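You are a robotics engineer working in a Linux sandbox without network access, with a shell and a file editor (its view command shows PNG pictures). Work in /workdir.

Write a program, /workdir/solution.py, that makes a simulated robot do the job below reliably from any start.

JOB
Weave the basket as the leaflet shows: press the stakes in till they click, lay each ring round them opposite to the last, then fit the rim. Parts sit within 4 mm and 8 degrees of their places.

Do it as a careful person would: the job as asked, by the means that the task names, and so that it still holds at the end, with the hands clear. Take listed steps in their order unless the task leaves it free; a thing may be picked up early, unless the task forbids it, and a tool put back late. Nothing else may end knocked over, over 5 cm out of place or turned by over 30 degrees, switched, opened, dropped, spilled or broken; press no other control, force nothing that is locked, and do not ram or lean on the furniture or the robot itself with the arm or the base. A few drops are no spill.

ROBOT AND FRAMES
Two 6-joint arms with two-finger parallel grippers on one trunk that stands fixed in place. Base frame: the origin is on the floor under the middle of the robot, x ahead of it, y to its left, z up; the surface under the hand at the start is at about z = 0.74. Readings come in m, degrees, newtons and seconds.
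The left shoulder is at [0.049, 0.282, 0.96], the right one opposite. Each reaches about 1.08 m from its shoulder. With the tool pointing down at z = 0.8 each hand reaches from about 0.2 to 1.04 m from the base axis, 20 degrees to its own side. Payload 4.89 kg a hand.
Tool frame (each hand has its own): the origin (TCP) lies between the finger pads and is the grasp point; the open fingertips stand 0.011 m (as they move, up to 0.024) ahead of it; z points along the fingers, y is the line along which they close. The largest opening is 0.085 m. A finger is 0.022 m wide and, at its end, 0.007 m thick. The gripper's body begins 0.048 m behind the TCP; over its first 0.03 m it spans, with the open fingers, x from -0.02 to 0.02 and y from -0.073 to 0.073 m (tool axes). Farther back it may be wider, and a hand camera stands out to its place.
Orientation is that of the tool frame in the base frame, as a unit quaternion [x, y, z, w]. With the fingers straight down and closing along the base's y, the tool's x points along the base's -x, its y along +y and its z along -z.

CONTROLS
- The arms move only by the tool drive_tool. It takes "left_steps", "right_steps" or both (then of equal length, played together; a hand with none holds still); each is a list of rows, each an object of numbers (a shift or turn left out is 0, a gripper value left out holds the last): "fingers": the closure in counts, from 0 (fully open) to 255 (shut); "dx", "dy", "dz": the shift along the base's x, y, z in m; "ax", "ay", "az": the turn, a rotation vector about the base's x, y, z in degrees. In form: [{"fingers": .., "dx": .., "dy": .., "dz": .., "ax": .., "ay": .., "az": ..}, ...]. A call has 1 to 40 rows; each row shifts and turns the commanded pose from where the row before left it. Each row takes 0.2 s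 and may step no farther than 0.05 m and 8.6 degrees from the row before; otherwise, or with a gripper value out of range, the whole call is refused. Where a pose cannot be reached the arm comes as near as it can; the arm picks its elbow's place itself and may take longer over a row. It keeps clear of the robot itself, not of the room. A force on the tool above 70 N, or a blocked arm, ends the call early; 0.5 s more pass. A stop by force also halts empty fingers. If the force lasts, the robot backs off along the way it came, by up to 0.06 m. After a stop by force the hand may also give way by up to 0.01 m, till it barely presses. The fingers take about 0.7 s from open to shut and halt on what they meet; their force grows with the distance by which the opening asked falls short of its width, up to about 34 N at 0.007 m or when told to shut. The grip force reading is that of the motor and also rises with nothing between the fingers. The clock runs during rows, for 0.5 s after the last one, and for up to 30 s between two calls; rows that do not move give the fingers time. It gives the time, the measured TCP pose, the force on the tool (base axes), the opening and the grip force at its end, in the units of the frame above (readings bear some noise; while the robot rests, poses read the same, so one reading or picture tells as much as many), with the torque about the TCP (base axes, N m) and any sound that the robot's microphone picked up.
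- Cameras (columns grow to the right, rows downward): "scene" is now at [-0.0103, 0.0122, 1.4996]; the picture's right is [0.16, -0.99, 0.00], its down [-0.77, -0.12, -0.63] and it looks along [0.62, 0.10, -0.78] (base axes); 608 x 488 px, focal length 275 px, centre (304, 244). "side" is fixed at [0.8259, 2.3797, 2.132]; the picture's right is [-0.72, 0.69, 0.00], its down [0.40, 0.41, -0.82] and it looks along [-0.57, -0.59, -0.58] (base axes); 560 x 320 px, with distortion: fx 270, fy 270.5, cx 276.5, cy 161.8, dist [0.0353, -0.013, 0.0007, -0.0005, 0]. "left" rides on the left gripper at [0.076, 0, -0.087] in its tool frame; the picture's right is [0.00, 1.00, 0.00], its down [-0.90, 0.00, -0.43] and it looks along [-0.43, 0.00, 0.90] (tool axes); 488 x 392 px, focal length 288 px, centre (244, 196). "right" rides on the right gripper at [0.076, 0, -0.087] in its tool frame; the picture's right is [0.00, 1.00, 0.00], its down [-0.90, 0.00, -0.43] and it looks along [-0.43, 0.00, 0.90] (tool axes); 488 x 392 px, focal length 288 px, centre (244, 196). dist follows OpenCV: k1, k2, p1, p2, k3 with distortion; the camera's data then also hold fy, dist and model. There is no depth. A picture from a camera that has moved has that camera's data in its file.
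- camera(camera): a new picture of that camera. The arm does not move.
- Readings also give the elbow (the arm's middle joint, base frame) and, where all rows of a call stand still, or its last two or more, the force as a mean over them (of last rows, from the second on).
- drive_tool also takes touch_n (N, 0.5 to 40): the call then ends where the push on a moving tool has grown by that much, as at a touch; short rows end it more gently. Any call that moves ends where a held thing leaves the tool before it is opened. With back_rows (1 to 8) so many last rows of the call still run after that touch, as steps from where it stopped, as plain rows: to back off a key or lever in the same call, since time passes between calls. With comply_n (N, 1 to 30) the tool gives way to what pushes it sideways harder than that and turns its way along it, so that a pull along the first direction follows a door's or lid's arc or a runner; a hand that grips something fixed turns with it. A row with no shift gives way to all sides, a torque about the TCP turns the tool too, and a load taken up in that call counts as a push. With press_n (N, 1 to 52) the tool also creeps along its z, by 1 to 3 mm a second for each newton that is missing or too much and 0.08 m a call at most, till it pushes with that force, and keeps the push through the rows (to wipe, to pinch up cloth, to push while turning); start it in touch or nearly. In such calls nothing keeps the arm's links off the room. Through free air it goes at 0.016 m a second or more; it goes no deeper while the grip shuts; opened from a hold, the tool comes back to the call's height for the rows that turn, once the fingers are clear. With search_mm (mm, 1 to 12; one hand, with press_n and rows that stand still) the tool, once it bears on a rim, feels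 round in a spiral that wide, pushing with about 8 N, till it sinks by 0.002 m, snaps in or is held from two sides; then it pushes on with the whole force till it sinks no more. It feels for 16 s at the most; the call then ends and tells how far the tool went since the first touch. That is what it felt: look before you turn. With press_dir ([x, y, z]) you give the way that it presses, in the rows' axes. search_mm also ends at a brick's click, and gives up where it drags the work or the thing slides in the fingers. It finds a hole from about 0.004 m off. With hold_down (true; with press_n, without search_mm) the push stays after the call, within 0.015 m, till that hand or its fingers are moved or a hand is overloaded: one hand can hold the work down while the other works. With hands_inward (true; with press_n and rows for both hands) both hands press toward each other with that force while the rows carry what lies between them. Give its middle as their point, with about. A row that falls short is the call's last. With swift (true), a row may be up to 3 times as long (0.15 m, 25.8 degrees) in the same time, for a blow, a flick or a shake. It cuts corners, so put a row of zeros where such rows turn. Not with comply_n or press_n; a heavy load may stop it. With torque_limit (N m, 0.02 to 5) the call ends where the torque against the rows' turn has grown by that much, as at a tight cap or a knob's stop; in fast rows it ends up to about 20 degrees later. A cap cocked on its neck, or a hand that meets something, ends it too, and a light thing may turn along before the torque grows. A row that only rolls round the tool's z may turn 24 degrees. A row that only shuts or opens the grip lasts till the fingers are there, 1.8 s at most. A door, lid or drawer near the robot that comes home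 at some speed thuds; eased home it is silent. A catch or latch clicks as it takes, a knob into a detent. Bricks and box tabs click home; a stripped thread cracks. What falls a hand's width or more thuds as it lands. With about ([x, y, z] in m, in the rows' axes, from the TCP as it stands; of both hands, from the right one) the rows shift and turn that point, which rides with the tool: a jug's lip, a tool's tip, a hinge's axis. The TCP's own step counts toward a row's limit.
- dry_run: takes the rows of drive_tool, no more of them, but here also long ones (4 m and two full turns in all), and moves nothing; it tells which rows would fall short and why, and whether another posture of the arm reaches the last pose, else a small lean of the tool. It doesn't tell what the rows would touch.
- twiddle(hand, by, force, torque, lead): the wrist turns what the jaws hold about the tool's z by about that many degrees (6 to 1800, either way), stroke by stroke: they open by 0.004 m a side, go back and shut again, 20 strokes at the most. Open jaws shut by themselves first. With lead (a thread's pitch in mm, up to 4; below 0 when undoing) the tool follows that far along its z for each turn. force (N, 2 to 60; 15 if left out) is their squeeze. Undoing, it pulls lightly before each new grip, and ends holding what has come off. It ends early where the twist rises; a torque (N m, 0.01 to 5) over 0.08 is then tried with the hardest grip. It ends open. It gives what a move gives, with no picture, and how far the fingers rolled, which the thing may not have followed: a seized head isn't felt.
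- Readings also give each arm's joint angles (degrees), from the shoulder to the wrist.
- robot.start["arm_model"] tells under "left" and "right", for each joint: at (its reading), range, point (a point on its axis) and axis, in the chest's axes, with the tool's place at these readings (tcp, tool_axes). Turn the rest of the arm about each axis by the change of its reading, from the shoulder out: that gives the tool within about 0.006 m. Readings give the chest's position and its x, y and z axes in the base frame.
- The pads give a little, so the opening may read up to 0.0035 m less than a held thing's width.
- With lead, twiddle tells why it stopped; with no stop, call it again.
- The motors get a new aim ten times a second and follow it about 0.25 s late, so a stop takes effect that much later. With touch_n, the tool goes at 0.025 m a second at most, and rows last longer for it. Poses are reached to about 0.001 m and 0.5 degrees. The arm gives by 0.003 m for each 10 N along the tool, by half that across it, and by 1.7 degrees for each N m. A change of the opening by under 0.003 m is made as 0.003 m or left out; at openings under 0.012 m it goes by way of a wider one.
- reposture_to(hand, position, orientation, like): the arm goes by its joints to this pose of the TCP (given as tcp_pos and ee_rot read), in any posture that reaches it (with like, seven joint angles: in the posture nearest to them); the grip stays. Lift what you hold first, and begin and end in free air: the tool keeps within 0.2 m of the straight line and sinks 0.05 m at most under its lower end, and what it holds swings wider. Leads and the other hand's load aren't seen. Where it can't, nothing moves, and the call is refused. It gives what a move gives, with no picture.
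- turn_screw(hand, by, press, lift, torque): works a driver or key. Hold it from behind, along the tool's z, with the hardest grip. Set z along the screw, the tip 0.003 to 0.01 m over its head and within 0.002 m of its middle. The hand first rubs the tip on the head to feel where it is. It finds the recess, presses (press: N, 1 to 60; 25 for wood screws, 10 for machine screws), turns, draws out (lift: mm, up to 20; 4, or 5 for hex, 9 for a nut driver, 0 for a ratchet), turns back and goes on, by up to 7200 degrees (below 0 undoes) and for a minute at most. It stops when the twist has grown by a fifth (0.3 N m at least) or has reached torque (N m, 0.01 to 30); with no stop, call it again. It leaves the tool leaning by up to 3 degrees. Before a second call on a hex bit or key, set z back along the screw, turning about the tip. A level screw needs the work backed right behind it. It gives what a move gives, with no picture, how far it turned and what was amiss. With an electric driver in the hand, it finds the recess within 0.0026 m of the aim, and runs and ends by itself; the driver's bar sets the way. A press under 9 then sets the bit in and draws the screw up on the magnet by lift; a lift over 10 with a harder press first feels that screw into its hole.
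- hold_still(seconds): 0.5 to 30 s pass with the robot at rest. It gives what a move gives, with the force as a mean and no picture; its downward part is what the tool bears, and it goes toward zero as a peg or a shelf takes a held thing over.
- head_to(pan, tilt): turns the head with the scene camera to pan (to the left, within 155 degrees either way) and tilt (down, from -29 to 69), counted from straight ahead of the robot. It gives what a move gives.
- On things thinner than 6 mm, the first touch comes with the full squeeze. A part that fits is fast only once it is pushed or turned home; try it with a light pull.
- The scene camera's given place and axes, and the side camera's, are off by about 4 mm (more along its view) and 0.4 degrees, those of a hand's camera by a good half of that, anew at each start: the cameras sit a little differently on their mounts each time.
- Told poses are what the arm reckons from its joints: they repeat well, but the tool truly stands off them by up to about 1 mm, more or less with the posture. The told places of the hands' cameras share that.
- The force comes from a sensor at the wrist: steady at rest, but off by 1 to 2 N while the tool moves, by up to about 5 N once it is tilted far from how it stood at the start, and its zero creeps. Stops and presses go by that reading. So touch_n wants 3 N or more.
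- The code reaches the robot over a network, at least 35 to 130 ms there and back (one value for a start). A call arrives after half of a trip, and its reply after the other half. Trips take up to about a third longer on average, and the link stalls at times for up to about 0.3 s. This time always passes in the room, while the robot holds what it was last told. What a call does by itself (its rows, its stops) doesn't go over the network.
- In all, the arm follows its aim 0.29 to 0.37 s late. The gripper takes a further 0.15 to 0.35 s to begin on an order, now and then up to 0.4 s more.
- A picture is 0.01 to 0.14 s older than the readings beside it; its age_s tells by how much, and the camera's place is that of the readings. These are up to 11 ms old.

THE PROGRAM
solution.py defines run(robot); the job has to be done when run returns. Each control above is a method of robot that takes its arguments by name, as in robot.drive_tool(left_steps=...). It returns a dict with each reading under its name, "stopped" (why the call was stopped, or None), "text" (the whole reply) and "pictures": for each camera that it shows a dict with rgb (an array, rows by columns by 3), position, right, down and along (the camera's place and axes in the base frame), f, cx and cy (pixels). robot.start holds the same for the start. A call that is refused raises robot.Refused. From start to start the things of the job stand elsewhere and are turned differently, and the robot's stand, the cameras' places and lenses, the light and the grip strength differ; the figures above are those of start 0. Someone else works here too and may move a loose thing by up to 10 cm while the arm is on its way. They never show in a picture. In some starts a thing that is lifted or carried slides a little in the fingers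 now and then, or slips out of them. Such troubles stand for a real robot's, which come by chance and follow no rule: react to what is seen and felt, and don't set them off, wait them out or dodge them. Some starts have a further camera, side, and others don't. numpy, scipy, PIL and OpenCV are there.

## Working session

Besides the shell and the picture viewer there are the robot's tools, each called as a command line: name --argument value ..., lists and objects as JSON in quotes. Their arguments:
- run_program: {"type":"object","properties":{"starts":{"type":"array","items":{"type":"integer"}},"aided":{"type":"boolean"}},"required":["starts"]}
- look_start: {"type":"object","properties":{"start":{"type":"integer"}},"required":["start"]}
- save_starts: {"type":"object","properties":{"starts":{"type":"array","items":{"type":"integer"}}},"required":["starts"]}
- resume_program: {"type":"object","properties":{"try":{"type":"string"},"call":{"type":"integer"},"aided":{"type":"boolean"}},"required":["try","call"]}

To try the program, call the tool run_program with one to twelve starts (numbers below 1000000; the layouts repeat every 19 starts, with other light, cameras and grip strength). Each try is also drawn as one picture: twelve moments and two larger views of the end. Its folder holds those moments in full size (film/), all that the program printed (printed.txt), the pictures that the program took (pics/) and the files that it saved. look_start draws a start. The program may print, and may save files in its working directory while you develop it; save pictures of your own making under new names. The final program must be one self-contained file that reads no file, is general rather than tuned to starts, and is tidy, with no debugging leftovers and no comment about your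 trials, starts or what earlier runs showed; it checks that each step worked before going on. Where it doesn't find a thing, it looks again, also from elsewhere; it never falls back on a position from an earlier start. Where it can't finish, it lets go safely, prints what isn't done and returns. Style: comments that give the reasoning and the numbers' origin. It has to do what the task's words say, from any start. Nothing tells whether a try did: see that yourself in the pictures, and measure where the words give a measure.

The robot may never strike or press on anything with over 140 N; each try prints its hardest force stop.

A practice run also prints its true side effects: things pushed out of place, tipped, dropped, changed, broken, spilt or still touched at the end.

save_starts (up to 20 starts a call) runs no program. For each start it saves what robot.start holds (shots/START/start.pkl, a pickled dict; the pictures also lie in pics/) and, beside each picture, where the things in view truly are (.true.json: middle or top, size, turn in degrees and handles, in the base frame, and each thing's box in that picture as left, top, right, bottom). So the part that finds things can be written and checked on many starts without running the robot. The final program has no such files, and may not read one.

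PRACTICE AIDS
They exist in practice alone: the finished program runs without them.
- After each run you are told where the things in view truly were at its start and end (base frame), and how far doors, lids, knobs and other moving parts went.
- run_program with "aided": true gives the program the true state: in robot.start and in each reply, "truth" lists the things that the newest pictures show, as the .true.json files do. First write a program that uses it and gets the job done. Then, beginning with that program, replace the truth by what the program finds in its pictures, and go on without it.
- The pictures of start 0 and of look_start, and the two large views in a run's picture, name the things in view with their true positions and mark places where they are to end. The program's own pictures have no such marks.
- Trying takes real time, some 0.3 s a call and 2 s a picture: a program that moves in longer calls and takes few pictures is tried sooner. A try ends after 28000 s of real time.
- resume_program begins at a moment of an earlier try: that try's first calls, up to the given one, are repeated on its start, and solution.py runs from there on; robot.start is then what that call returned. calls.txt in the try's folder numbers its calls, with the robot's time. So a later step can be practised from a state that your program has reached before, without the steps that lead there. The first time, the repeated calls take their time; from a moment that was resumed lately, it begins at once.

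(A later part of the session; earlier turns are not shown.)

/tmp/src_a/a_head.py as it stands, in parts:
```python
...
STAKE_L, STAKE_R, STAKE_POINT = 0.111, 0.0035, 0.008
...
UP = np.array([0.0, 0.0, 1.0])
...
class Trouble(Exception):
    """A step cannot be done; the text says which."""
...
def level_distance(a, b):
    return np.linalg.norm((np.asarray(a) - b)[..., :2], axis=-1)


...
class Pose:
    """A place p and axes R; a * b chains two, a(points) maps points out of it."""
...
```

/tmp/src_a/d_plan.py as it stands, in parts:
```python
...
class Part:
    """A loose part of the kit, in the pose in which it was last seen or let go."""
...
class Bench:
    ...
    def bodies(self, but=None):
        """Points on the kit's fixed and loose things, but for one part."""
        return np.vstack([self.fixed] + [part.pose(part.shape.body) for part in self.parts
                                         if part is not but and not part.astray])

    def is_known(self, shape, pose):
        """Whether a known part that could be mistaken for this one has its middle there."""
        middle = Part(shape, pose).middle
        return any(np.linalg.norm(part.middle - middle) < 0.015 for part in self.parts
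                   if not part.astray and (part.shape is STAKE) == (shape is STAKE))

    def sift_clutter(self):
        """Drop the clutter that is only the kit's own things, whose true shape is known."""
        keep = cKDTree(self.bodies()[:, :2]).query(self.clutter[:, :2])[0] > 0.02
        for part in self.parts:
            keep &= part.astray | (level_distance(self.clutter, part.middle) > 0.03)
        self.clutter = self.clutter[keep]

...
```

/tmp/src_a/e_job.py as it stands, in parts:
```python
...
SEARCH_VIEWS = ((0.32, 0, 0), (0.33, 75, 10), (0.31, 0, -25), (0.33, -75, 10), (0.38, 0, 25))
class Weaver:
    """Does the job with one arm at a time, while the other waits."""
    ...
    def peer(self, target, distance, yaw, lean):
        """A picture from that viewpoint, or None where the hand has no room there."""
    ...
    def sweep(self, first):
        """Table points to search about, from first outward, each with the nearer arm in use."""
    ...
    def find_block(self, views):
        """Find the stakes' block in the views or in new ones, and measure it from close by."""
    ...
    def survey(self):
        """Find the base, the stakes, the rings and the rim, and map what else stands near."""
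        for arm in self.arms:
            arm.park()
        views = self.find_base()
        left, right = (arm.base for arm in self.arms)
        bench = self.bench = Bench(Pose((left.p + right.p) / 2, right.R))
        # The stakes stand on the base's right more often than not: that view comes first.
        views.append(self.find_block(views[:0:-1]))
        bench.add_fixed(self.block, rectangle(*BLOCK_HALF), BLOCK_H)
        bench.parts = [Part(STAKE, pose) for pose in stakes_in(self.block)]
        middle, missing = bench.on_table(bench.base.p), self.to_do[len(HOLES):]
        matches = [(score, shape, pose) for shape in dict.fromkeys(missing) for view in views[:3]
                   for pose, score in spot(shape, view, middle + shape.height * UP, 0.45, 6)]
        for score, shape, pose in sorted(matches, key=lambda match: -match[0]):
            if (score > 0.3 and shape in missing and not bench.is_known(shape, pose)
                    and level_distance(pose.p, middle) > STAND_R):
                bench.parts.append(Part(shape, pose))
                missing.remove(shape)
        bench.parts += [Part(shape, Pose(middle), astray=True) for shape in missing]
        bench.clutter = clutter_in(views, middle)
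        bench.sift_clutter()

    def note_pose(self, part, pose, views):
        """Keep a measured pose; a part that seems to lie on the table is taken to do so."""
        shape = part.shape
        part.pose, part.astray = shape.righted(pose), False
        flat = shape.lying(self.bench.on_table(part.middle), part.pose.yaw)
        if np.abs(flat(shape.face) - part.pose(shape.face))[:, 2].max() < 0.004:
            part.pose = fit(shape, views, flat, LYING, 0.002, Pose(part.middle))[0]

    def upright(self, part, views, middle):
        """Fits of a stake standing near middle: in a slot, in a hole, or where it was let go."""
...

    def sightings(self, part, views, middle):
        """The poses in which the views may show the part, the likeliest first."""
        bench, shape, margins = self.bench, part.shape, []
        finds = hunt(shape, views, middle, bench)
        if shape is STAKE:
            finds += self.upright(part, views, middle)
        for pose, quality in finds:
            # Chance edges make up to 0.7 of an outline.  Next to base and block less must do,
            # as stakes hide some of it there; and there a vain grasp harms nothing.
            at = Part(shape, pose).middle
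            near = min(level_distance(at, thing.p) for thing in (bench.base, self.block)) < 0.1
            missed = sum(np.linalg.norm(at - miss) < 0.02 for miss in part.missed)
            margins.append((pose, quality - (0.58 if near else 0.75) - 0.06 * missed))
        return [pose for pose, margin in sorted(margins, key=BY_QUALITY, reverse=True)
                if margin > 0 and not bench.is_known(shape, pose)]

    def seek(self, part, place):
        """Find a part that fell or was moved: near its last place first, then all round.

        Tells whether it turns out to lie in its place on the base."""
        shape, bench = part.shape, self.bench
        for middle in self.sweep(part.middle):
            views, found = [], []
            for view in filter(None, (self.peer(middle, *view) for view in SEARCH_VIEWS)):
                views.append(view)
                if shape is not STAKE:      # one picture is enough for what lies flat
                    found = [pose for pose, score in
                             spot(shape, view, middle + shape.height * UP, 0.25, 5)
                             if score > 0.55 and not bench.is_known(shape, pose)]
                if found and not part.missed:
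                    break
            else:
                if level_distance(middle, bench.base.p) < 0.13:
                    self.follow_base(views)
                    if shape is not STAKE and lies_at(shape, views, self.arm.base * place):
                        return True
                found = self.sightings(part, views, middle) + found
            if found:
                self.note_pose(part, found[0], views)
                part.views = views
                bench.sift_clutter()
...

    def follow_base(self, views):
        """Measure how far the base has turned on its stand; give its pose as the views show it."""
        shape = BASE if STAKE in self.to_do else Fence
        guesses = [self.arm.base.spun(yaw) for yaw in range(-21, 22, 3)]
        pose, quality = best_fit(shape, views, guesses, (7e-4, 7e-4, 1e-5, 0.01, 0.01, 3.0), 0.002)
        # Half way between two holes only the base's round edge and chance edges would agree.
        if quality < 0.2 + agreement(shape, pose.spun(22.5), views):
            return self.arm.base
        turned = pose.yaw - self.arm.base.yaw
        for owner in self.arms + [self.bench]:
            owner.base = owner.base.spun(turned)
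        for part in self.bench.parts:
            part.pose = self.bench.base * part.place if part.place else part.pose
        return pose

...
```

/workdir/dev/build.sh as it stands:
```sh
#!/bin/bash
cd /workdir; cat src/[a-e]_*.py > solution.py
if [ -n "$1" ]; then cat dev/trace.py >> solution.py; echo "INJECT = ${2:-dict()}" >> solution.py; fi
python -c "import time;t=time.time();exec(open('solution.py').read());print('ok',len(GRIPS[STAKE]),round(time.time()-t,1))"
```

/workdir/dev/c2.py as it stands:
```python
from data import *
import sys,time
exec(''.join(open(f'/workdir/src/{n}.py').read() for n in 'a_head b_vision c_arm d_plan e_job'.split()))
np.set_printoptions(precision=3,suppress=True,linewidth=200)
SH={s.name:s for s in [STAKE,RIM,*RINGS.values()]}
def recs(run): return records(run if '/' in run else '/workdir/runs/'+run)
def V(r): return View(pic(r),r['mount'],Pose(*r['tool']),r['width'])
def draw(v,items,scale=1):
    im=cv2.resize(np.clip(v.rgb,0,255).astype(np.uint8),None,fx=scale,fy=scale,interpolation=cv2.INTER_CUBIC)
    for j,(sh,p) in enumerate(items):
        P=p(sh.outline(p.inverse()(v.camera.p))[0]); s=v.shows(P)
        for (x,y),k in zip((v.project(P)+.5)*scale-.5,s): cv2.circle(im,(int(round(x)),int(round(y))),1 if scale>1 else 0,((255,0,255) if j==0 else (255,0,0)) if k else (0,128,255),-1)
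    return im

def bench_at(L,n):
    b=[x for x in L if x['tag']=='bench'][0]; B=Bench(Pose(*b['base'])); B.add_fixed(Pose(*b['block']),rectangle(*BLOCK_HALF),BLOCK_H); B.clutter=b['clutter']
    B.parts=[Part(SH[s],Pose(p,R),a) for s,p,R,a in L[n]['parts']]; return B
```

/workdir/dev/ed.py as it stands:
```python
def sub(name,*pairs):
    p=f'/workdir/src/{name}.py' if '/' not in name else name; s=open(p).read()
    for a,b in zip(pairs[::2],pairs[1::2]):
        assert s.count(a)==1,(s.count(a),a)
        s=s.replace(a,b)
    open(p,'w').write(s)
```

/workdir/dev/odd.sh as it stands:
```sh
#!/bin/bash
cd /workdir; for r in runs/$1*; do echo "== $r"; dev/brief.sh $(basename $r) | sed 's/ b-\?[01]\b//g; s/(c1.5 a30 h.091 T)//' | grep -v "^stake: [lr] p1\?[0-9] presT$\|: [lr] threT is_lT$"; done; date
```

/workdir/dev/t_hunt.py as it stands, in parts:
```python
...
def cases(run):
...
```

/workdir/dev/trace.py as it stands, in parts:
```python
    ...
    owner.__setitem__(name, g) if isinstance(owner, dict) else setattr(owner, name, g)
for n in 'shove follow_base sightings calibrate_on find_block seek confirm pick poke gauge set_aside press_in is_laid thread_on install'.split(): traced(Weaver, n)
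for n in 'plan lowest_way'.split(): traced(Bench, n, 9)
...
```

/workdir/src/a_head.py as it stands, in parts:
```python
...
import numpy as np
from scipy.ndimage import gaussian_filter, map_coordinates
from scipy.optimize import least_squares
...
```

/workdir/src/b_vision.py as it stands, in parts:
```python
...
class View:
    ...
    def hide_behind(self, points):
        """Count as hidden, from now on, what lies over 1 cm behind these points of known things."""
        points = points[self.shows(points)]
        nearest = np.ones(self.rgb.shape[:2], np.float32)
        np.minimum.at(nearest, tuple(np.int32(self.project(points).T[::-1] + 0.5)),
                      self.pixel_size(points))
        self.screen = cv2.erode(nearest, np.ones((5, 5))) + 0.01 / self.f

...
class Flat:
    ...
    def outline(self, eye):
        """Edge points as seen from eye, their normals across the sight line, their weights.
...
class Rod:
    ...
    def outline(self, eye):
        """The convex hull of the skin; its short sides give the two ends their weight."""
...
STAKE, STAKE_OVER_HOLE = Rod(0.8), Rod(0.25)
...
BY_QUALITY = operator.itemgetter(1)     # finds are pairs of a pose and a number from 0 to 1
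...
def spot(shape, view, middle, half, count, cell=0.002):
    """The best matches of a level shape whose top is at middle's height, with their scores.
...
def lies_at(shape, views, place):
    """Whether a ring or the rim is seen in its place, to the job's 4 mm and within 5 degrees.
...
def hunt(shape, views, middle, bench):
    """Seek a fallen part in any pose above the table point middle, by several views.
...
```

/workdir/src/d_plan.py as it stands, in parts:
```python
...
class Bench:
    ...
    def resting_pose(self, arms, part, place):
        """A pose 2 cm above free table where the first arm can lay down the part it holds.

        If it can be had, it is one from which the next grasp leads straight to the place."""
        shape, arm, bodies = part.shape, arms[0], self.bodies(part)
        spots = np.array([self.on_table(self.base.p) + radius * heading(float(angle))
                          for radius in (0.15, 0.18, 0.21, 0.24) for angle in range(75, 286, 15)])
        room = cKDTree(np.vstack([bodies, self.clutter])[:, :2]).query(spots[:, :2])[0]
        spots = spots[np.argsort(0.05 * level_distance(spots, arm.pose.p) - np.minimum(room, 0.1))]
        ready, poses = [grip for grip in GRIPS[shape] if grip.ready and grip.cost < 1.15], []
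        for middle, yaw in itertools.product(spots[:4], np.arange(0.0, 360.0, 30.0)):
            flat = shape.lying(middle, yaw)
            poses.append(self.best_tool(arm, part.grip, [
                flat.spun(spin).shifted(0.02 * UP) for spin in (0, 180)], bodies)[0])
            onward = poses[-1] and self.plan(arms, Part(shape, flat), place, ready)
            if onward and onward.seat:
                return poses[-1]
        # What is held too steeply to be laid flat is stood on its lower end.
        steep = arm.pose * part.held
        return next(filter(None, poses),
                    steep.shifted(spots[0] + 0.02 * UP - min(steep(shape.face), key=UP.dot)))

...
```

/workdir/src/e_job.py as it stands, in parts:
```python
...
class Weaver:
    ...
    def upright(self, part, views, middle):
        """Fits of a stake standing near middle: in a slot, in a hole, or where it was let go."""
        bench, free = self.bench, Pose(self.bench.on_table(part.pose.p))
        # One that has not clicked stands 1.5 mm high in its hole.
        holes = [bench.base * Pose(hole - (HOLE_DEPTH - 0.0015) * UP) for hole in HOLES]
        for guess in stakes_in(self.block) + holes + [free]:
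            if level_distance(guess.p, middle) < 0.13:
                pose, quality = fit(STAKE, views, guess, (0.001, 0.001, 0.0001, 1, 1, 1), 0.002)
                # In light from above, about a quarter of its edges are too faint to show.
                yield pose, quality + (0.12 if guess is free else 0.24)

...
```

```bash
cd /workdir && PYTHONPATH=dev python - <<'E'
from ed import *
s=open('src/e_job.py').read()
a=s.index('    def sightings('); b=s.index('    def follow_base(')
s=s[:a]+'''    def sightings(self, part, views, middle):
        """The poses in which the views may show the part, each with its margin over chance."""
        bench, shape = self.bench, part.shape
        for view in views:
            view.hide_behind(bench.bodies())
        finds = hunt(shape, views, middle, bench)
        if shape is STAKE:
            finds += self.upright(part, views, middle)
        for pose, quality in finds:
            # Chance edges make up to 0.7 of an outline.  Next to base and block less must do,
            # as shadows and like colours blot out some of it there.
            at = Part(shape, pose).middle
            near = min(level_distance(at, thing.p) for thing in (bench.base, self.block)) < 0.1
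            missed = sum(np.linalg.norm(at - miss) < 0.02 for miss in part.missed)
            if not bench.is_known(shape, pose):
                yield pose, quality - (0.62 if near else 0.75) - 0.06 * missed, views

    def seek(self, part, place):
        """Find a part that fell or was moved: near its last place first, then all round.

        Tells whether it turns out to lie in its place on the base."""
        shape, bench = part.shape, self.bench
        best = None, -0.1, []       # a doubtful sighting is tried once all else has been searched
        for middle in self.sweep(part.middle):
            views, found = [], []
            for view in filter(None, (self.peer(middle, *view) for view in SEARCH_VIEWS)):
                views.append(view)
                if shape is not STAKE:      # one picture is enough for what lies flat
                    found = [(pose, 0.0, views) for pose, score in
                             spot(shape, view, middle + shape.height * UP, 0.25, 5)
                             if score > 0.55 and not bench.is_known(shape, pose)]
                if found and not part.missed:
                    break
            else:
                if level_distance(middle, bench.base.p) < 0.13:
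                    self.follow_base(views)
                    if shape is not STAKE and lies_at(shape, views, self.arm.base * place):
                        return True
                found += self.sightings(part, views, middle)
            best = max([best] + found, key=BY_QUALITY)
            if best[1] >= 0:
                break
        pose, _, part.views = best
        if pose is None:
            raise Trouble(f"the {shape.name} is not to be found")
        self.note_pose(part, pose, part.views)
        bench.sift_clutter()
        return False

'''+s[b:]
open('src/e_job.py','w').write(s)
sub('e_job','''        # The stakes stand on the base's right more often than not: that view comes first.
        views.append(self.find_block(views[:0:-1]))''','''        views.append(self.find_block(views[:0:-1]))     # the hands' views, the newest first''')
sub('d_plan','''        room = cKDTree(np.vstack([bodies, self.clutter])[:, :2]).query(spots[:, :2])[0]
''','''        spots = spots[level_distance(spots, part.middle) > 0.035]   # where it lay did not serve
        room = cKDTree(np.vstack([bodies, self.clutter])[:, :2]).query(spots[:, :2])[0]
''')
sub('a_head','import gaussian_filter, map_coordinates','import map_coordinates')
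E
cd dev && cat > t_up.py <<'E'
from t_hunt import *
def two(c):
    run,n,r,R,T=c; sh=SH[r['shape']]; W=[V(x) for x in R]
    w=Weaver.__new__(Weaver); w.bench=B=bench_at(r['rest'],1); w.block=Pose(*r['rest'][0]['block'])
    out=[]
    for k in (0,1):
        F=sorted([f for f in w.upright(Part(sh,Pose(r['middle'])),W,r['middle']) if not B.is_known(sh,f[0])],key=BY_QUALITY)[::-1]
        d=lambda p:min([int(1000*np.linalg.norm(p([0,0,STAKE_L/2])-t['centre'])) for t in T]+[999])
        out.append([(d(p),int(100*q)) for p,q in F[:2]])
        for v in W: v.hide_behind(B.bodies())
    return run[-11:],n,[t['tilt'] for t in T],out
C=[c for a in sys.argv[1:] for run in sorted(glob.glob('../runs/'+a)) for c in cases(run) if c[2]['shape']=='stake']
for x in Pool(2).map(two,C):
    if x[3][0]: print(*x)
E
python t_up.py '014*' '012*' '011*' '010*'
```

```text
/014_start2 25 [90] [[(46, 62), (41, 49)], [(46, 60), (54, 49)]]
/014_start2 42 [70] [[(65, 57), (46, 53)], [(65, 56), (46, 53)]]
012_start13 22 [73] [[(132, 45), (114, 45)], [(132, 46), (128, 46)]]
012_start13 37 [90] [[(104, 46), (157, 45)], [(147, 49), (123, 46)]]
012_start13 55 [82] [[(104, 61), (149, 44)], [(104, 58), (149, 45)]]
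012_start13 67 [] [[(999, 51), (999, 47)], [(999, 53), (999, 49)]]
012_start13 73 [] [[(999, 51), (999, 51)], [(999, 53), (999, 43)]]
012_start13 93 [] [[(999, 29)], [(999, 29)]]
012_start14 24 [90] [[(135, 51), (119, 50)], [(119, 51), (135, 50)]]
012_start14 37 [90] [[(99, 50), (86, 48)], [(99, 51), (86, 47)]]
/012_start7 32 [90] [[(138, 68), (95, 50)], [(138, 75), (134, 48)]]
/012_start7 44 [90] [[(55, 52), (77, 48)], [(55, 53), (77, 48)]]
/012_start7 51 [90] [[(51, 29)], [(51, 29)]]
/012_start7 64 [] [[(999, 48), (999, 43)], [(999, 46), (999, 41)]]
/012_start8 27 [64] [[(58, 52), (71, 51)], [(58, 54), (71, 52)]]
/012_start8 39 [90] [[(147, 58), (96, 52)], [(147, 59), (96, 51)]]
/012_start8 46 [90] [[(52, 33)], [(52, 33)]]
/012_start8 64 [63] [[(50, 61), (71, 59)], [(51, 63), (71, 54)]]
/012_start8 75 [] [[(999, 45), (999, 44)], [(999, 49), (999, 45)]]
/012_start8 82 [] [[(999, 32)], [(999, 32)]]
/011_start1 21 [65] [[(52, 61), (65, 49)], [(52, 61), (65, 50)]]
/011_start1 34 [0] [[(1, 77), (6, 61)], [(1, 88), (6, 71)]]
/011_start1 45 [90] [[(132, 48), (109, 46)], [(132, 49), (109, 47)]]
/011_start1 94 [90] [[(133, 48), (137, 44)], [(133, 48), (137, 43)]]
/011_start1 113 [99] [[(84, 57), (86, 45)], [(84, 60), (117, 48)]]
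/011_start5 24 [90] [[(135, 48), (103, 47)], [(135, 48), (103, 47)]]
/011_start5 38 [90] [[(51, 32)], [(51, 32)]]
/011_start5 71 [0] [[(1, 86), (6, 62)], [(1, 102), (6, 80)]]
/011_start5 77 [90] [[(96, 55), (88, 45)], [(96, 57), (89, 46)]]
/010_start1 21 [0] [[(1, 93), (17, 63)], [(1, 97), (17, 77)]]
/010_start1 33 [0] [[(144, 42)], [(145, 42)]]
/010_start1 39 [] [[(999, 14)], [(999, 14)]]
/010_start1 45 [] [[(999, 19)], [(999, 19)]]
/010_start1 50 [] [[(999, 51), (999, 22)], [(999, 50), (999, 22)]]
/010_start1 56 [] [[(999, 17)], [(999, 17)]]
/010_start1 61 [] [[(999, 21)], [(999, 21)]]
/010_start1 66 [] [[(999, 14)], [(999, 14)]]
/010_start1 71 [] [[(999, 32)], [(999, 32)]]
/010_start1 77 [] [[(999, 17)], [(999, 17)]]
/010_start1 87 [90, 90] [[(183, 43), (173, 40)], [(184, 41), (173, 39)]]
/010_start1 98 [90] [[(51, 28)], [(51, 28)]]
/010_start1 105 [90] [[(98, 16)], [(98, 16)]]
/010_start1 118 [0] [[(1, 76), (6, 61)], [(1, 86), (6, 74)]]
/010_start1 129 [] [[(999, 57), (999, 52)], [(999, 59), (999, 54)]]
/010_start1 140 [90] [[(81, 18)], [(81, 18)]]
/010_start1 147 [90] [[(52, 46), (131, 44)], [(52, 46), (131, 45)]]
/010_start1 158 [0] [[(1, 96), (17, 71)], [(1, 100), (17, 83)]]
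/010_start1 175 [1] [[(1, 101), (114, 55)], [(1, 101), (114, 55)]]
/010_start1 183 [0, 0] [[(1, 91), (1, 82)], [(0, 100), (1, 94)]]
/010_start1 193 [0] [[(145, 33)], [(145, 33)]]
/010_start1 217 [] [[(999, 34)], [(999, 33)]]
/010_start1 304 [] [[(999, 59), (999, 46)], [(999, 67), (999, 49)]]
/010_start5 21 [0] [[(0, 92), (17, 62)], [(0, 96), (17, 73)]]
/010_start5 39 [] [[(999, 31)], [(999, 30)]]
/010_start5 45 [] [[(999, 20)], [(999, 20)]]
/010_start5 50 [] [[(999, 52), (999, 20)], [(999, 53), (999, 20)]]
/010_start5 56 [] [[(999, 19)], [(999, 19)]]
/010_start5 61 [] [[(999, 26)], [(999, 26)]]
/010_start5 66 [] [[(999, 15)], [(999, 15)]]
/010_start5 70 [] [[(999, 29)], [(999, 29)]]
/010_start5 76 [] [[(999, 18)], [(999, 18)]]
/010_start5 86 [90] [[(74, 31)], [(74, 31)]]
/010_start5 97 [90] [[(52, 40)], [(52, 40)]]
/010_start5 126 [90] [[(102, 19)], [(102, 19)]]
/010_start5 177 [6, 1] [[(1, 94), (113, 52)], [(1, 94), (113, 52)]]
/010_start5 187 [90, 94] [[(52, 28)], [(52, 28)]]
/010_start5 220 [90, 90] [[(55, 25)], [(55, 25)]]
/010_start5 270 [6, 0] [[(1, 95), (35, 54)], [(1, 95), (36, 54)]]
/010_start5 280 [90, 90, 90] [[(58, 29)], [(58, 29)]]
/010_start5 287 [6, 90, 90, 90] [[(51, 32)], [(51, 32)]]
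/010_start5 305 [84, 90, 90] [[(46, 39)], [(46, 39)]]
/010_start5 352 [90, 94, 90, 90] [[(52, 40)], [(52, 40)]]
/010_start5 366 [6, 90, 94, 90, 90] [[(43, 50), (42, 47)], [(43, 52), (16, 44)]]
/010_start5 373 [6, 90, 90] [[(63, 52), (42, 47)], [(63, 51), (16, 45)]]
/010_start5 434 [1] [[(26, 58), (58, 50)], [(26, 64), (58, 55)]]
/010_start5 445 [6] [[(13, 49), (15, 47)], [(15, 48), (13, 48)]]
/010_start5 461 [6, 85, 94, 90, 90] [[(98, 19)], [(98, 19)]]
/010_start5 483 [90, 90, 90, 90] [[(52, 40)], [(52, 40)]]
/010_start5 512 [90, 90, 90, 90] [[(52, 28)], [(52, 28)]]
/010_start5 556 [90, 90, 90, 90, 90] [[(54, 30)], [(54, 30)]]
/010_start5 563 [6, 90, 90, 90, 90, 90] [[(62, 22)], [(62, 22)]]
/010_start5 574 [90, 90, 90, 90, 90] [[(51, 40)], [(51, 40)]]
/010_start5 680 [90, 90, 90, 90, 90] [[(51, 35)], [(51, 35)]]
/010_start5 746 [6, 90, 84] [[(12, 51), (43, 49)], [(12, 50), (43, 47)]]
/010_start5 752 [6, 111] [[(15, 51), (14, 44)], [(15, 51), (13, 45)]]
/010_start5 758 [6, 90, 90, 90, 90, 90] [[(72, 27)], [(72, 27)]]
/010_start5 769 [95, 90, 90, 90, 90] [[(47, 35)], [(47, 35)]]
/010_start5 780 [83, 90, 90, 90, 90] [[(52, 40)], [(52, 40)]]
```

```bash
cd /workdir && PYTHONPATH=dev python - <<'E'
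from ed import *
sub('e_job','''                # In light from above, about a quarter of its edges are too faint to show.
                yield pose, quality + (0.12 if guess is free else 0.24)''','''                # In light from above, about a seventh of its edges are too faint to show.
                yield pose, quality + 0.14''')
sub('/workdir/dev/trace.py',"for n in 'shove follow","_sight = Weaver.sightings\nWeaver.sightings = lambda *a: sorted(_sight(*a), key=BY_QUALITY, reverse=True)[:2]\nfor n in 'shove follow")
E
dev/build.sh dev
```

```text
ok 753 0.4
```

run_program --starts '[9,10,11,12,15,16]'

```text
start 9: the program ran to its end; ended at 353 s after 183 calls; force stops 0; side effects: none; picture: runs/015_start9/film.png
truly, at the start (base frame, m): orange wavy ring middle [0.469, 0.056, 0.745], turned -122.0 degrees; orange wavy ring middle [0.425, -0.245, 0.745], turned -15.0 degrees; white wavy ring middle [0.722, 0.284, 0.745], turned -96.0 degrees; green wavy ring middle [0.647, -0.121, 0.745], turned -51.0 degrees; green wavy ring middle [0.472, -0.101, 0.745], turned -127.0 degrees; white wavy ring middle [0.469, 0.233, 0.745], turned -55.0 degrees; orange wavy ring middle [0.669, -0.249, 0.745], turned -84.0 degrees; orange wavy ring middle [0.674, 0.155, 0.745], turned -81.0 degrees; basket rim middle [0.76, 0.018, 0.744], turned -80.0 degrees; rolled paper stake middle [0.758, -0.137, 0.802], turned 90.0 degrees; rolled paper stake middle [0.758, -0.177, 0.802], turned 90.0 degrees; rolled paper stake middle [0.758, -0.217, 0.802], turned 90.0 degrees; rolled paper stake middle [0.758, -0.257, 0.801], turned 90.0 degrees; rolled paper stake middle [0.802, -0.137, 0.802], turned 90.0 degrees; rolled paper stake middle [0.802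, -0.177, 0.802], turned 90.0 degrees; rolled paper stake middle [0.802, -0.217, 0.802], turned 90.0 degrees
truly, at the end (base frame, m): orange wavy ring middle [0.469, 0.056, 0.745], turned -122.0 degrees; orange wavy ring middle [0.543, -0.213, 0.745], turned -90.0 degrees; white wavy ring middle [0.722, 0.284, 0.745], turned -96.0 degrees; green wavy ring middle [0.647, -0.121, 0.745], turned -51.0 degrees; green wavy ring middle [0.472, -0.101, 0.745], turned -127.0 degrees; white wavy ring middle [0.469, 0.233, 0.745], turned -55.0 degrees; orange wavy ring middle [0.669, -0.249, 0.745], turned -84.0 degrees; orange wavy ring middle [0.674, 0.155, 0.745], turned -81.0 degrees; basket rim middle [0.76, 0.018, 0.744], turned -80.0 degrees; rolled paper stake middle [0.576, 0.046, 0.812], turned 136.0 degrees; rolled paper stake middle [0.604, 0.058, 0.812], turned 135.0 degrees; rolled paper stake middle [0.577, -0.01, 0.812], turned -164.0 degrees; rolled paper stake middle [0.605, -0.022, 0.812], turned 105.0 degrees; rolled paper stake middle [0.565, 0.018, 0.812], turned 166.0 degrees; rolled paper stake middle [0.633, 0.047, 0.812], turned 90.0 degrees; rolled paper stake middle [0.645, 0.019, 0.812], turned 180.0 degrees
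Stopped: no hand can get at the orange ring.  Not fitted: orange ring, orange ring, white ring, green ring, green ring, white ring, orange ring, orange ring, rim
{'drive': 156, 'pick': 10, 'poke': 8, 'set_aside': 1, 'seek': 1} cpu 9

start 10: the program ran to its end; ended at 921 s after 467 calls; force stops 0; side effects: none; picture: runs/015_start10/film.png
truly, at the start (base frame, m): orange wavy ring middle [0.437, 0.118, 0.745], turned -87.0 degrees; orange wavy ring middle [0.504, -0.256, 0.745], turned -49.0 degrees; white wavy ring middle [0.697, 0.282, 0.745], turned -82.0 degrees; green wavy ring middle [0.66, -0.122, 0.745], turned -52.0 degrees; green wavy ring middle [0.417, -0.021, 0.745], turned -99.0 degrees; white wavy ring middle [0.56, 0.285, 0.745], turned -69.0 degrees; orange wavy ring middle [0.66, -0.249, 0.745], turned -92.0 degrees; orange wavy ring middle [0.751, 0.151, 0.745], turned -103.0 degrees; basket rim middle [0.76, 0.017, 0.744], turned -80.0 degrees; rolled paper stake middle [0.758, -0.138, 0.802], turned 90.0 degrees; rolled paper stake middle [0.758, -0.178, 0.802], turned 90.0 degrees; rolled paper stake middle [0.758, -0.218, 0.802], turned 90.0 degrees; rolled paper stake middle [0.758, -0.258, 0.801], turned 90.0 degrees; rolled paper stake middle [0.802, -0.138, 0.802], turned 90.0 degrees; rolled paper stake middle [0.802, -0.177, 0.802], turned 90.0 degrees; rolled paper stake middle [0.802, -0.217, 0.802], turned 90.0 degrees
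truly, at the end (base frame, m): orange wavy ring middle [0.606, 0.016, 0.773], turned -91.0 degrees; orange wavy ring middle [0.599, -0.219, 0.745], turned -78.0 degrees; white wavy ring middle [0.605, 0.018, 0.823], turned -47.0 degrees; green wavy ring middle [0.607, 0.017, 0.803], turned -48.0 degrees; green wavy ring middle [0.605, 0.017, 0.813], turned 88.0 degrees; white wavy ring middle [0.606, 0.017, 0.793], turned -92.0 degrees; orange wavy ring middle [0.607, 0.017, 0.783], turned 133.0 degrees; orange wavy ring middle [0.605, 0.017, 0.833], turned 178.0 degrees; basket rim middle [0.76, 0.017, 0.744], turned -80.0 degrees; rolled paper stake middle [0.578, 0.047, 0.812], turned 133.0 degrees; rolled paper stake middle [0.607, 0.057, 0.812], turned 133.0 degrees; rolled paper stake middle [0.576, -0.01, 0.812], turned -167.0 degrees; rolled paper stake middle [0.604, -0.023, 0.812], turned 104.0 degrees; rolled paper stake middle [0.565, 0.019, 0.812], turned 162.0 degrees; rolled paper stake middle [0.635, 0.045, 0.812], turned 13.0 degrees; rolled paper stake middle [0.645, 0.016, 0.812], turned -167.0 degrees
SLIPPED [ 0.5496 -0.0134  0.9012] 0.0696
SLIPPED [ 0.5794 -0.1709  0.7998] 0.0
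SLIPPED [ 0.574  -0.2401  0.8014] 0.0
Stopped: the orange ring would not go in its place.  Not fitted: orange ring, rim
{'drive': 395, 'pick': 27, 'poke': 10, 'gauge': 1, 'set_aside': 10, 'seek': 11} cpu 21

start 11: the program ran to its end; ended at 678 s after 355 calls; force stops 0; side effects: none; picture: runs/015_start11/film.png
truly, at the start (base frame, m): orange wavy ring middle [0.472, 0.106, 0.745], turned -120.0 degrees; orange wavy ring middle [0.54, -0.248, 0.745], turned -45.0 degrees; white wavy ring middle [0.66, 0.283, 0.745], turned -83.0 degrees; green wavy ring middle [0.66, -0.122, 0.745], turned -52.0 degrees; green wavy ring middle [0.443, -0.056, 0.745], turned -88.0 degrees; white wavy ring middle [0.478, 0.253, 0.745], turned -8.0 degrees; orange wavy ring middle [0.66, -0.247, 0.745], turned -97.0 degrees; orange wavy ring middle [0.66, 0.157, 0.745], turned -45.0 degrees; basket rim middle [0.76, 0.017, 0.744], turned -80.0 degrees; rolled paper stake middle [0.758, -0.137, 0.802], turned 90.0 degrees; rolled paper stake middle [0.758, -0.177, 0.802], turned 90.0 degrees; rolled paper stake middle [0.758, -0.217, 0.802], turned 90.0 degrees; rolled paper stake middle [0.758, -0.258, 0.802], turned 90.0 degrees; rolled paper stake middle [0.802, -0.137, 0.802], turned 90.0 degrees; rolled paper stake middle [0.802, -0.177, 0.802], turned 90.0 degrees; rolled paper stake middle [0.802, -0.217, 0.802], turned 90.0 degrees
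truly, at the end (base frame, m): orange wavy ring middle [0.606, 0.017, 0.832], turned 179.0 degrees; orange wavy ring middle [0.605, 0.018, 0.773], turned -2.0 degrees; white wavy ring middle [0.605, 0.018, 0.822], turned -46.0 degrees; green wavy ring middle [0.605, 0.017, 0.813], turned -91.0 degrees; green wavy ring middle [0.606, 0.017, 0.803], turned -46.0 degrees; white wavy ring middle [0.606, 0.017, 0.793], turned -91.0 degrees; orange wavy ring middle [0.605, 0.018, 0.842], turned -136.0 degrees; orange wavy ring middle [0.605, 0.017, 0.783], turned -48.0 degrees; basket rim middle [0.605, 0.017, 0.851], turned -91.0 degrees; rolled paper stake middle [0.577, 0.046, 0.812], turned 134.0 degrees; rolled paper stake middle [0.606, 0.057, 0.812], turned 134.0 degrees; rolled paper stake middle [0.576, -0.011, 0.812], turned -166.0 degrees; rolled paper stake middle [0.604, -0.023, 0.812], turned 104.0 degrees; rolled paper stake middle [0.565, 0.017, 0.812], turned 164.0 degrees; rolled paper stake middle [0.634, 0.045, 0.812], turned 29.0 degrees; rolled paper stake middle [0.645, 0.016, 0.812], turned -166.0 degrees
Done: eight stakes clicked in; eight rings and the rim seen in their places.
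{'drive': 296, 'pick': 17, 'poke': 12, 'gauge': 2} cpu 15

start 12: the program ran to its end; ended at 905 s after 469 calls; force stops 0; side effects: none; picture: runs/015_start12/film.png
truly, at the start (base frame, m): orange wavy ring middle [0.485, 0.212, 0.745], turned -74.0 degrees; orange wavy ring middle [0.539, -0.149, 0.745], turned -51.0 degrees; white wavy ring middle [0.713, 0.385, 0.745], turned -83.0 degrees; green wavy ring middle [0.71, -0.022, 0.745], turned -52.0 degrees; green wavy ring middle [0.477, 0.046, 0.745], turned 130.0 degrees; white wavy ring middle [0.556, 0.366, 0.745], turned -67.0 degrees; orange wavy ring middle [0.689, -0.153, 0.745], turned -94.0 degrees; orange wavy ring middle [0.71, 0.258, 0.745], turned -45.0 degrees; basket rim middle [0.808, 0.118, 0.744], turned -88.0 degrees; rolled paper stake middle [0.808, -0.037, 0.802], turned 90.0 degrees; rolled paper stake middle [0.808, -0.077, 0.802], turned 90.0 degrees; rolled paper stake middle [0.808, -0.117, 0.802], turned 90.0 degrees; rolled paper stake middle [0.808, -0.157, 0.801], turned 90.0 degrees; rolled paper stake middle [0.852, -0.037, 0.802], turned 90.0 degrees; rolled paper stake middle [0.852, -0.117, 0.802], turned 90.0 degrees; rolled paper stake middle [0.852, -0.157, 0.801], turned 90.0 degrees
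truly, at the end (base frame, m): orange wavy ring middle [0.655, 0.116, 0.773], turned -90.0 degrees; orange wavy ring middle [0.656, 0.118, 0.783], turned -46.0 degrees; white wavy ring middle [0.654, 0.118, 0.823], turned -135.0 degrees; green wavy ring middle [0.655, 0.118, 0.813], turned -91.0 degrees; green wavy ring middle [0.655, 0.118, 0.803], turned 135.0 degrees; white wavy ring middle [0.655, 0.117, 0.793], turned -91.0 degrees; orange wavy ring middle [0.592, -0.114, 0.745], turned -180.0 degrees; orange wavy ring middle [0.71, 0.258, 0.745], turned -45.0 degrees; basket rim middle [0.808, 0.118, 0.744], turned -88.0 degrees; folded yellow t-shirt middle [0.64, 0.566, 0.771], turned -89.0 degrees; tea light body middle [0.57, -0.397, 0.747], turned -90.0 degrees; folded yellow t-shirt middle [0.65, 0.57, 0.75], turned -91.0 degrees; lantern base middle [0.675, -0.517, 0.761], turned -90.0 degrees; yellow painting t-shirt middle [0.562, 0.846, 0.772], its own corners (two of the hem, then the upper outer ends) [[0.641, 0.851, 0.741], [0.569, 0.842, 0.741], [0.512, 0.945, 0.741], [0.616, 0.77, 0.741]], the middle of its top edge [0.478, 0.869, 0.745], 20% lying open; coin cell middle [0.57, -0.327, 0.756], turned -90.0 degrees
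Stopped: the orange ring would not go in its place.  Not fitted: orange ring, orange ring, rim
{'drive': 394, 'pick': 25, 'poke': 14, 'gauge': 3, 'seek': 10, 'set_aside': 10} cpu 19

start 15: the program ran to its end; ended at 622 s after 320 calls; force stops 0; side effects: none; picture: runs/015_start15/film.png
truly, at the start (base frame, m): orange wavy ring middle [0.465, 0.29, 0.745], turned -84.0 degrees; orange wavy ring middle [0.54, -0.098, 0.745], turned -45.0 degrees; white wavy ring middle [0.675, 0.44, 0.745], turned -85.0 degrees; green wavy ring middle [0.66, 0.028, 0.745], turned -52.0 degrees; green wavy ring middle [0.447, 0.116, 0.745], turned -70.0 degrees; white wavy ring middle [0.48, 0.432, 0.745], turned -44.0 degrees; orange wavy ring middle [0.674, -0.1, 0.745], turned -97.0 degrees; orange wavy ring middle [0.721, 0.309, 0.745], turned -98.0 degrees; basket rim middle [0.76, 0.167, 0.744], turned -80.0 degrees; rolled paper stake middle [0.758, 0.012, 0.802], turned 90.0 degrees; rolled paper stake middle [0.758, -0.028, 0.802], turned 90.0 degrees; rolled paper stake middle [0.758, -0.068, 0.802], turned 90.0 degrees; rolled paper stake middle [0.758, -0.108, 0.801], turned 90.0 degrees; rolled paper stake middle [0.802, 0.012, 0.802], turned 90.0 degrees; rolled paper stake middle [0.802, -0.027, 0.802], turned 90.0 degrees; rolled paper stake middle [0.802, -0.067, 0.802], turned 90.0 degrees
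truly, at the end (base frame, m): orange wavy ring middle [0.605, 0.168, 0.842], turned -45.0 degrees; orange wavy ring middle [0.606, 0.168, 0.783], turned -45.0 degrees; white wavy ring middle [0.605, 0.168, 0.822], turned -45.0 degrees; green wavy ring middle [0.606, 0.168, 0.803], turned -45.0 degrees; green wavy ring middle [0.605, 0.167, 0.813], turned -90.0 degrees; white wavy ring middle [0.605, 0.167, 0.793], turned -90.0 degrees; orange wavy ring middle [0.606, 0.167, 0.773], turned -179.0 degrees; orange wavy ring middle [0.605, 0.168, 0.832], turned 180.0 degrees; basket rim middle [0.604, 0.168, 0.851], turned -45.0 degrees; rolled paper stake middle [0.577, 0.196, 0.812], turned 120.0 degrees; rolled paper stake middle [0.605, 0.208, 0.812], turned 150.0 degrees; rolled paper stake middle [0.577, 0.139, 0.812], turned 75.0 degrees; rolled paper stake middle [0.605, 0.128, 0.812], turned 90.0 degrees; rolled paper stake middle [0.565, 0.168, 0.812], turned -179.0 degrees; rolled paper stake middle [0.633, 0.196, 0.812], turned 106.0 degrees; rolled paper stake middle [0.645, 0.168, 0.812], turned 90.0 degrees
Done: eight stakes clicked in; eight rings and the rim seen in their places.
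{'drive': 269, 'pick': 17, 'poke': 8} cpu 15

start 16: the program ran to its end; ended at 628 s after 322 calls; force stops 0; side effects: none; picture: runs/015_start16/film.png
truly, at the start (base frame, m): orange wavy ring middle [0.549, 0.247, 0.745], turned -88.0 degrees; orange wavy ring middle [0.59, -0.148, 0.745], turned -45.0 degrees; white wavy ring middle [0.726, 0.377, 0.745], turned -90.0 degrees; green wavy ring middle [0.71, -0.022, 0.745], turned -52.0 degrees; green wavy ring middle [0.501, 0.068, 0.745], turned -107.0 degrees; white wavy ring middle [0.59, 0.382, 0.745], turned -38.0 degrees; orange wavy ring middle [0.714, -0.154, 0.745], turned -82.0 degrees; orange wavy ring middle [0.71, 0.257, 0.745], turned -45.0 degrees; basket rim middle [0.81, 0.117, 0.744], turned -80.0 degrees; rolled paper stake middle [0.808, -0.038, 0.802], turned 90.0 degrees; rolled paper stake middle [0.808, -0.078, 0.802], turned 90.0 degrees; rolled paper stake middle [0.808, -0.118, 0.802], turned 90.0 degrees; rolled paper stake middle [0.808, -0.158, 0.801], turned 90.0 degrees; rolled paper stake middle [0.852, -0.038, 0.802], turned 90.0 degrees; rolled paper stake middle [0.852, -0.077, 0.802], turned 90.0 degrees; rolled paper stake middle [0.852, -0.117, 0.802], turned 90.0 degrees
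truly, at the end (base frame, m): orange wavy ring middle [0.549, 0.247, 0.745], turned -88.0 degrees; orange wavy ring middle [0.591, -0.115, 0.745], turned -178.0 degrees; white wavy ring middle [0.726, 0.377, 0.745], turned -90.0 degrees; green wavy ring middle [0.71, -0.022, 0.745], turned -52.0 degrees; green wavy ring middle [0.501, 0.068, 0.745], turned -107.0 degrees; white wavy ring middle [0.59, 0.382, 0.745], turned -38.0 degrees; orange wavy ring middle [0.714, -0.154, 0.745], turned -82.0 degrees; orange wavy ring middle [0.71, 0.257, 0.745], turned -45.0 degrees; basket rim middle [0.81, 0.117, 0.744], turned -80.0 degrees; rolled paper stake middle [0.627, 0.145, 0.812], turned 76.0 degrees; rolled paper stake middle [0.654, 0.158, 0.812], turned 61.0 degrees; rolled paper stake middle [0.628, 0.089, 0.812], turned -163.0 degrees; rolled paper stake middle [0.657, 0.078, 0.812], turned 106.0 degrees; rolled paper stake middle [0.616, 0.116, 0.812], turned 168.0 degrees; rolled paper stake middle [0.683, 0.147, 0.812], turned 90.0 degrees; rolled paper stake middle [0.696, 0.119, 0.812], turned -163.0 degrees
Stopped: the orange ring would not go in its place.  Not fitted: orange ring, orange ring, white ring, green ring, green ring, white ring, orange ring, orange ring, rim
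{'drive': 275, 'pick': 18, 'poke': 10, 'gauge': 1, 'set_aside': 10, 'seek': 9} cpu 14
```

```bash
cd /workdir && dev/odd.sh 015 | cut -c1-520; tail -32 runs/015_start9/log.txt | cut -c1-230
```

```text
== runs/015_start10
stake: r p0 p0 GT p11 presT
stake: r b-2 p12 presT
orange ring: r r(c.0 a0 h-.003 F) nopick aside @[.479 .142 .75] t0 y-1 l threT is_lT
green ring: l SLIP[.549 -.013 .901] FORCE! @[.495 -.012 .75] t0 y-13 l threT is_lT
orange ring: r gone nopick @[.576 -.229 .75] t0 y-49 r r(c.0 a0 h-.003 F) nopick aside @[.601 -.195 .75] t0 y0 r r(c.0 a0 h-.003 F) nopick aside @[.549 -.185 .75] t0 y0 r r(c.0 a0 h-.003 F) nopick aside @[.602 -.223 .75] t0 y-1 r r(c.0 a0 h-.003 F) nopick aside @[.542 -.215 .75] t0 y-1 r r(c.0 a0 h-.003 F) nopick aside @[.598 -.226 .75] t0 y2 r r(c.0 a0 h-.003 F) nopick aside @[.599 -.165 .75] t0 y-1 r r(c.0 a0 h-.003 F) nopick aside @[.605 -.224 .75] t0 y0 r r(c.0 a0 h-.003 F) nopick aside SLIP[.579 -.170 .799] FO
== runs/015_start11
stake: r p0 p0 GT p11 presT
stake: r p-1 p-1 GT p11 presT
== runs/015_start12
stake: r p0 p0 GT p12 presT
stake: r p0 p0 GT p11 presT
stake: r p0 p0 GT p12 presT
orange ring: l gone nopick @[.409 .209 .749] t0 y13 l threT is_lT
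orange ring: l l(c.0 a0 h-.003 F) nopick aside @[.657 -.121 .749] t0 y-3 r r(c.0 a0 h-.003 F) nopick aside @[.592 -.113 .749] t0 y-1 r r(c.0 a0 h-.003 F) nopick aside @[.651 -.122 .749] t0 y0 r r(c.0 a0 h-.003 F) nopick aside @[.653 -.062 .749] t0 y1 r r(c.0 a0 h-.003 F) nopick aside @[.655 -.125 .749] t0 y-2 r r(c.0 a0 h-.003 F) nopick aside @[.654 -.064 .749] t0 y-3 r r(c.0 a0 h-.003 F) nopick aside @[.651 -.121 .749] t0 y0 r r(c.0 a0 h-.003 F) nopick aside @[.652 -.061 .749] t0 y1 r r(c.0 a0 h-.003 F) nopick asi
== runs/015_start15
== runs/015_start16
stake: r b2 p0 p0 GT p12 presT
orange ring: r r(c.0 a0 h-.003 F) nopick aside @[.532 -.091 .75] t0 y-1 r r(c.0 a0 h-.003 F) nopick aside @[.565 -.039 .75] t0 y-1 r r(c.0 a0 h-.003 F) nopick aside @[.533 -.092 .75] t0 y0 r r(c.0 a0 h-.003 F) nopick aside @[.563 -.038 .75] t0 y-0 r r(c.0 a0 h-.003 F) nopick aside @[.531 -.091 .75] t0 y1 r r(c.0 a0 h-.003 F) nopick aside @[.565 -.036 .75] t0 y-0 r r(c.0 a0 h-.003 F) nopick aside @[.531 -.093 .75] t0 y1 r r(c.0 a0 h-.003 F) nopick aside @[.591 -.115 .75] t0 y0 r r(c.0 a0 h-.003 F) nopick aside @[.53
== runs/015_start9
orange ring: r r(c.0 a0 h-.003 F) nopick aside @[.542 -.213 .749] t0 y-0 r noplan SHOVE Trouble('no hand can get at the orange ring')
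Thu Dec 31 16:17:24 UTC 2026
    drive t312 right {} [ 0.6318 -0.0095  0.8584] w 0.018 [-1.0, -1.1, 0.3]  
  <press_in = True
<install = None
>install <orange ring [ 0.4231 -0.2451  0.7492] t0 y-15> P[0.   0.   0.01] y0 t0
  >pick <orange ring [ 0.4231 -0.2451  0.7492] t0 y-15> P[0.   0.   0.01] y0 t0
    >plan = (right, G(pinch[0.   0.   0.01] w0.076 c0.0 a0 h-0.003 True), P[ 0.4417 -0.2342  0.7557] y30 t180, P[0.     0.     0.0565] y0 t0)
    >confirm <orange ring [ 0.4231 -0.2451  0.7492] t0 y-15>
      look 24
    <confirm = True
    >plan = (right, G(pinch[-0.      0.      0.0205] w0.005 c0.0 a0 h-0.003 False), P[ 0.4145 -0.211   0.7645] y40 t177, None)
    drive t325 right {'touch_n': 4} [ 0.4147 -0.2113  0.7644] w 0.0197 [-0.1, -0.6, 1.0]  
    drive t329 right {} [ 0.4152 -0.2114  0.7645] w 0.0029 [0.4, -1.1, 3.1]  
  <pick = None
  >set_aside <orange ring [ 0.4254 -0.2456  0.7457] t3 y-14> P[0.   0.   0.01] y0 t0
    >plan = (right, G(pinch[0.   0.   0.01] w0.076 c0.0 a0 h-0.003 True), P[ 0.5576 -0.1986  0.7557] y45 t180, P[0.     0.     0.0565] y0 t0)
    >lowest_way = (P[ 0.4152 -0.2114  0.7995] y40 t177, P[ 0.5745 -0.1956  0.7995] y-36 t180)
    drive t337 right {'touch_n': 4} [ 0.5751 -0.1951  0.7654] w 0.0029 [0.1, -0.2, 0.6] stopped in row 10 (right hand): the forc 
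    drive t338 right {} [ 0.575  -0.1951  0.7654] w 0.0187 [0.0, -0.2, 0.5]  
  <set_aside = None
  >seek <orange ring [ 0.5432 -0.2136  0.7479] t0 y0 astray> P[0.   0.   0.01] y0 t0
    look 25
  <seek = False
  >pick <orange ring [ 0.5421 -0.2131  0.7492] t0 y-0> P[0.   0.   0.01] y0 t0
    >plan = (right, G(pinch[0.   0.   0.01] w0.076 c0.0 a0 h-0.003 True), P[ 0.5573 -0.198   0.7557] y45 t180, P[0.     0.     0.0565] y0 t0)
    >confirm <orange ring [ 0.5421 -0.2131  0.7492] t0 y-0>
      look 26
    <confirm = True
    >plan = None
    >shove <orange ring [ 0.5431 -0.2134  0.7445] t2 y-0> P[0.   0.   0.01] y0 t0
    !shove Trouble('no hand can get at the orange ring')
  !pick Trouble('no hand can get at the orange ring')
!install Trouble('no hand can get at the orange ring')
```

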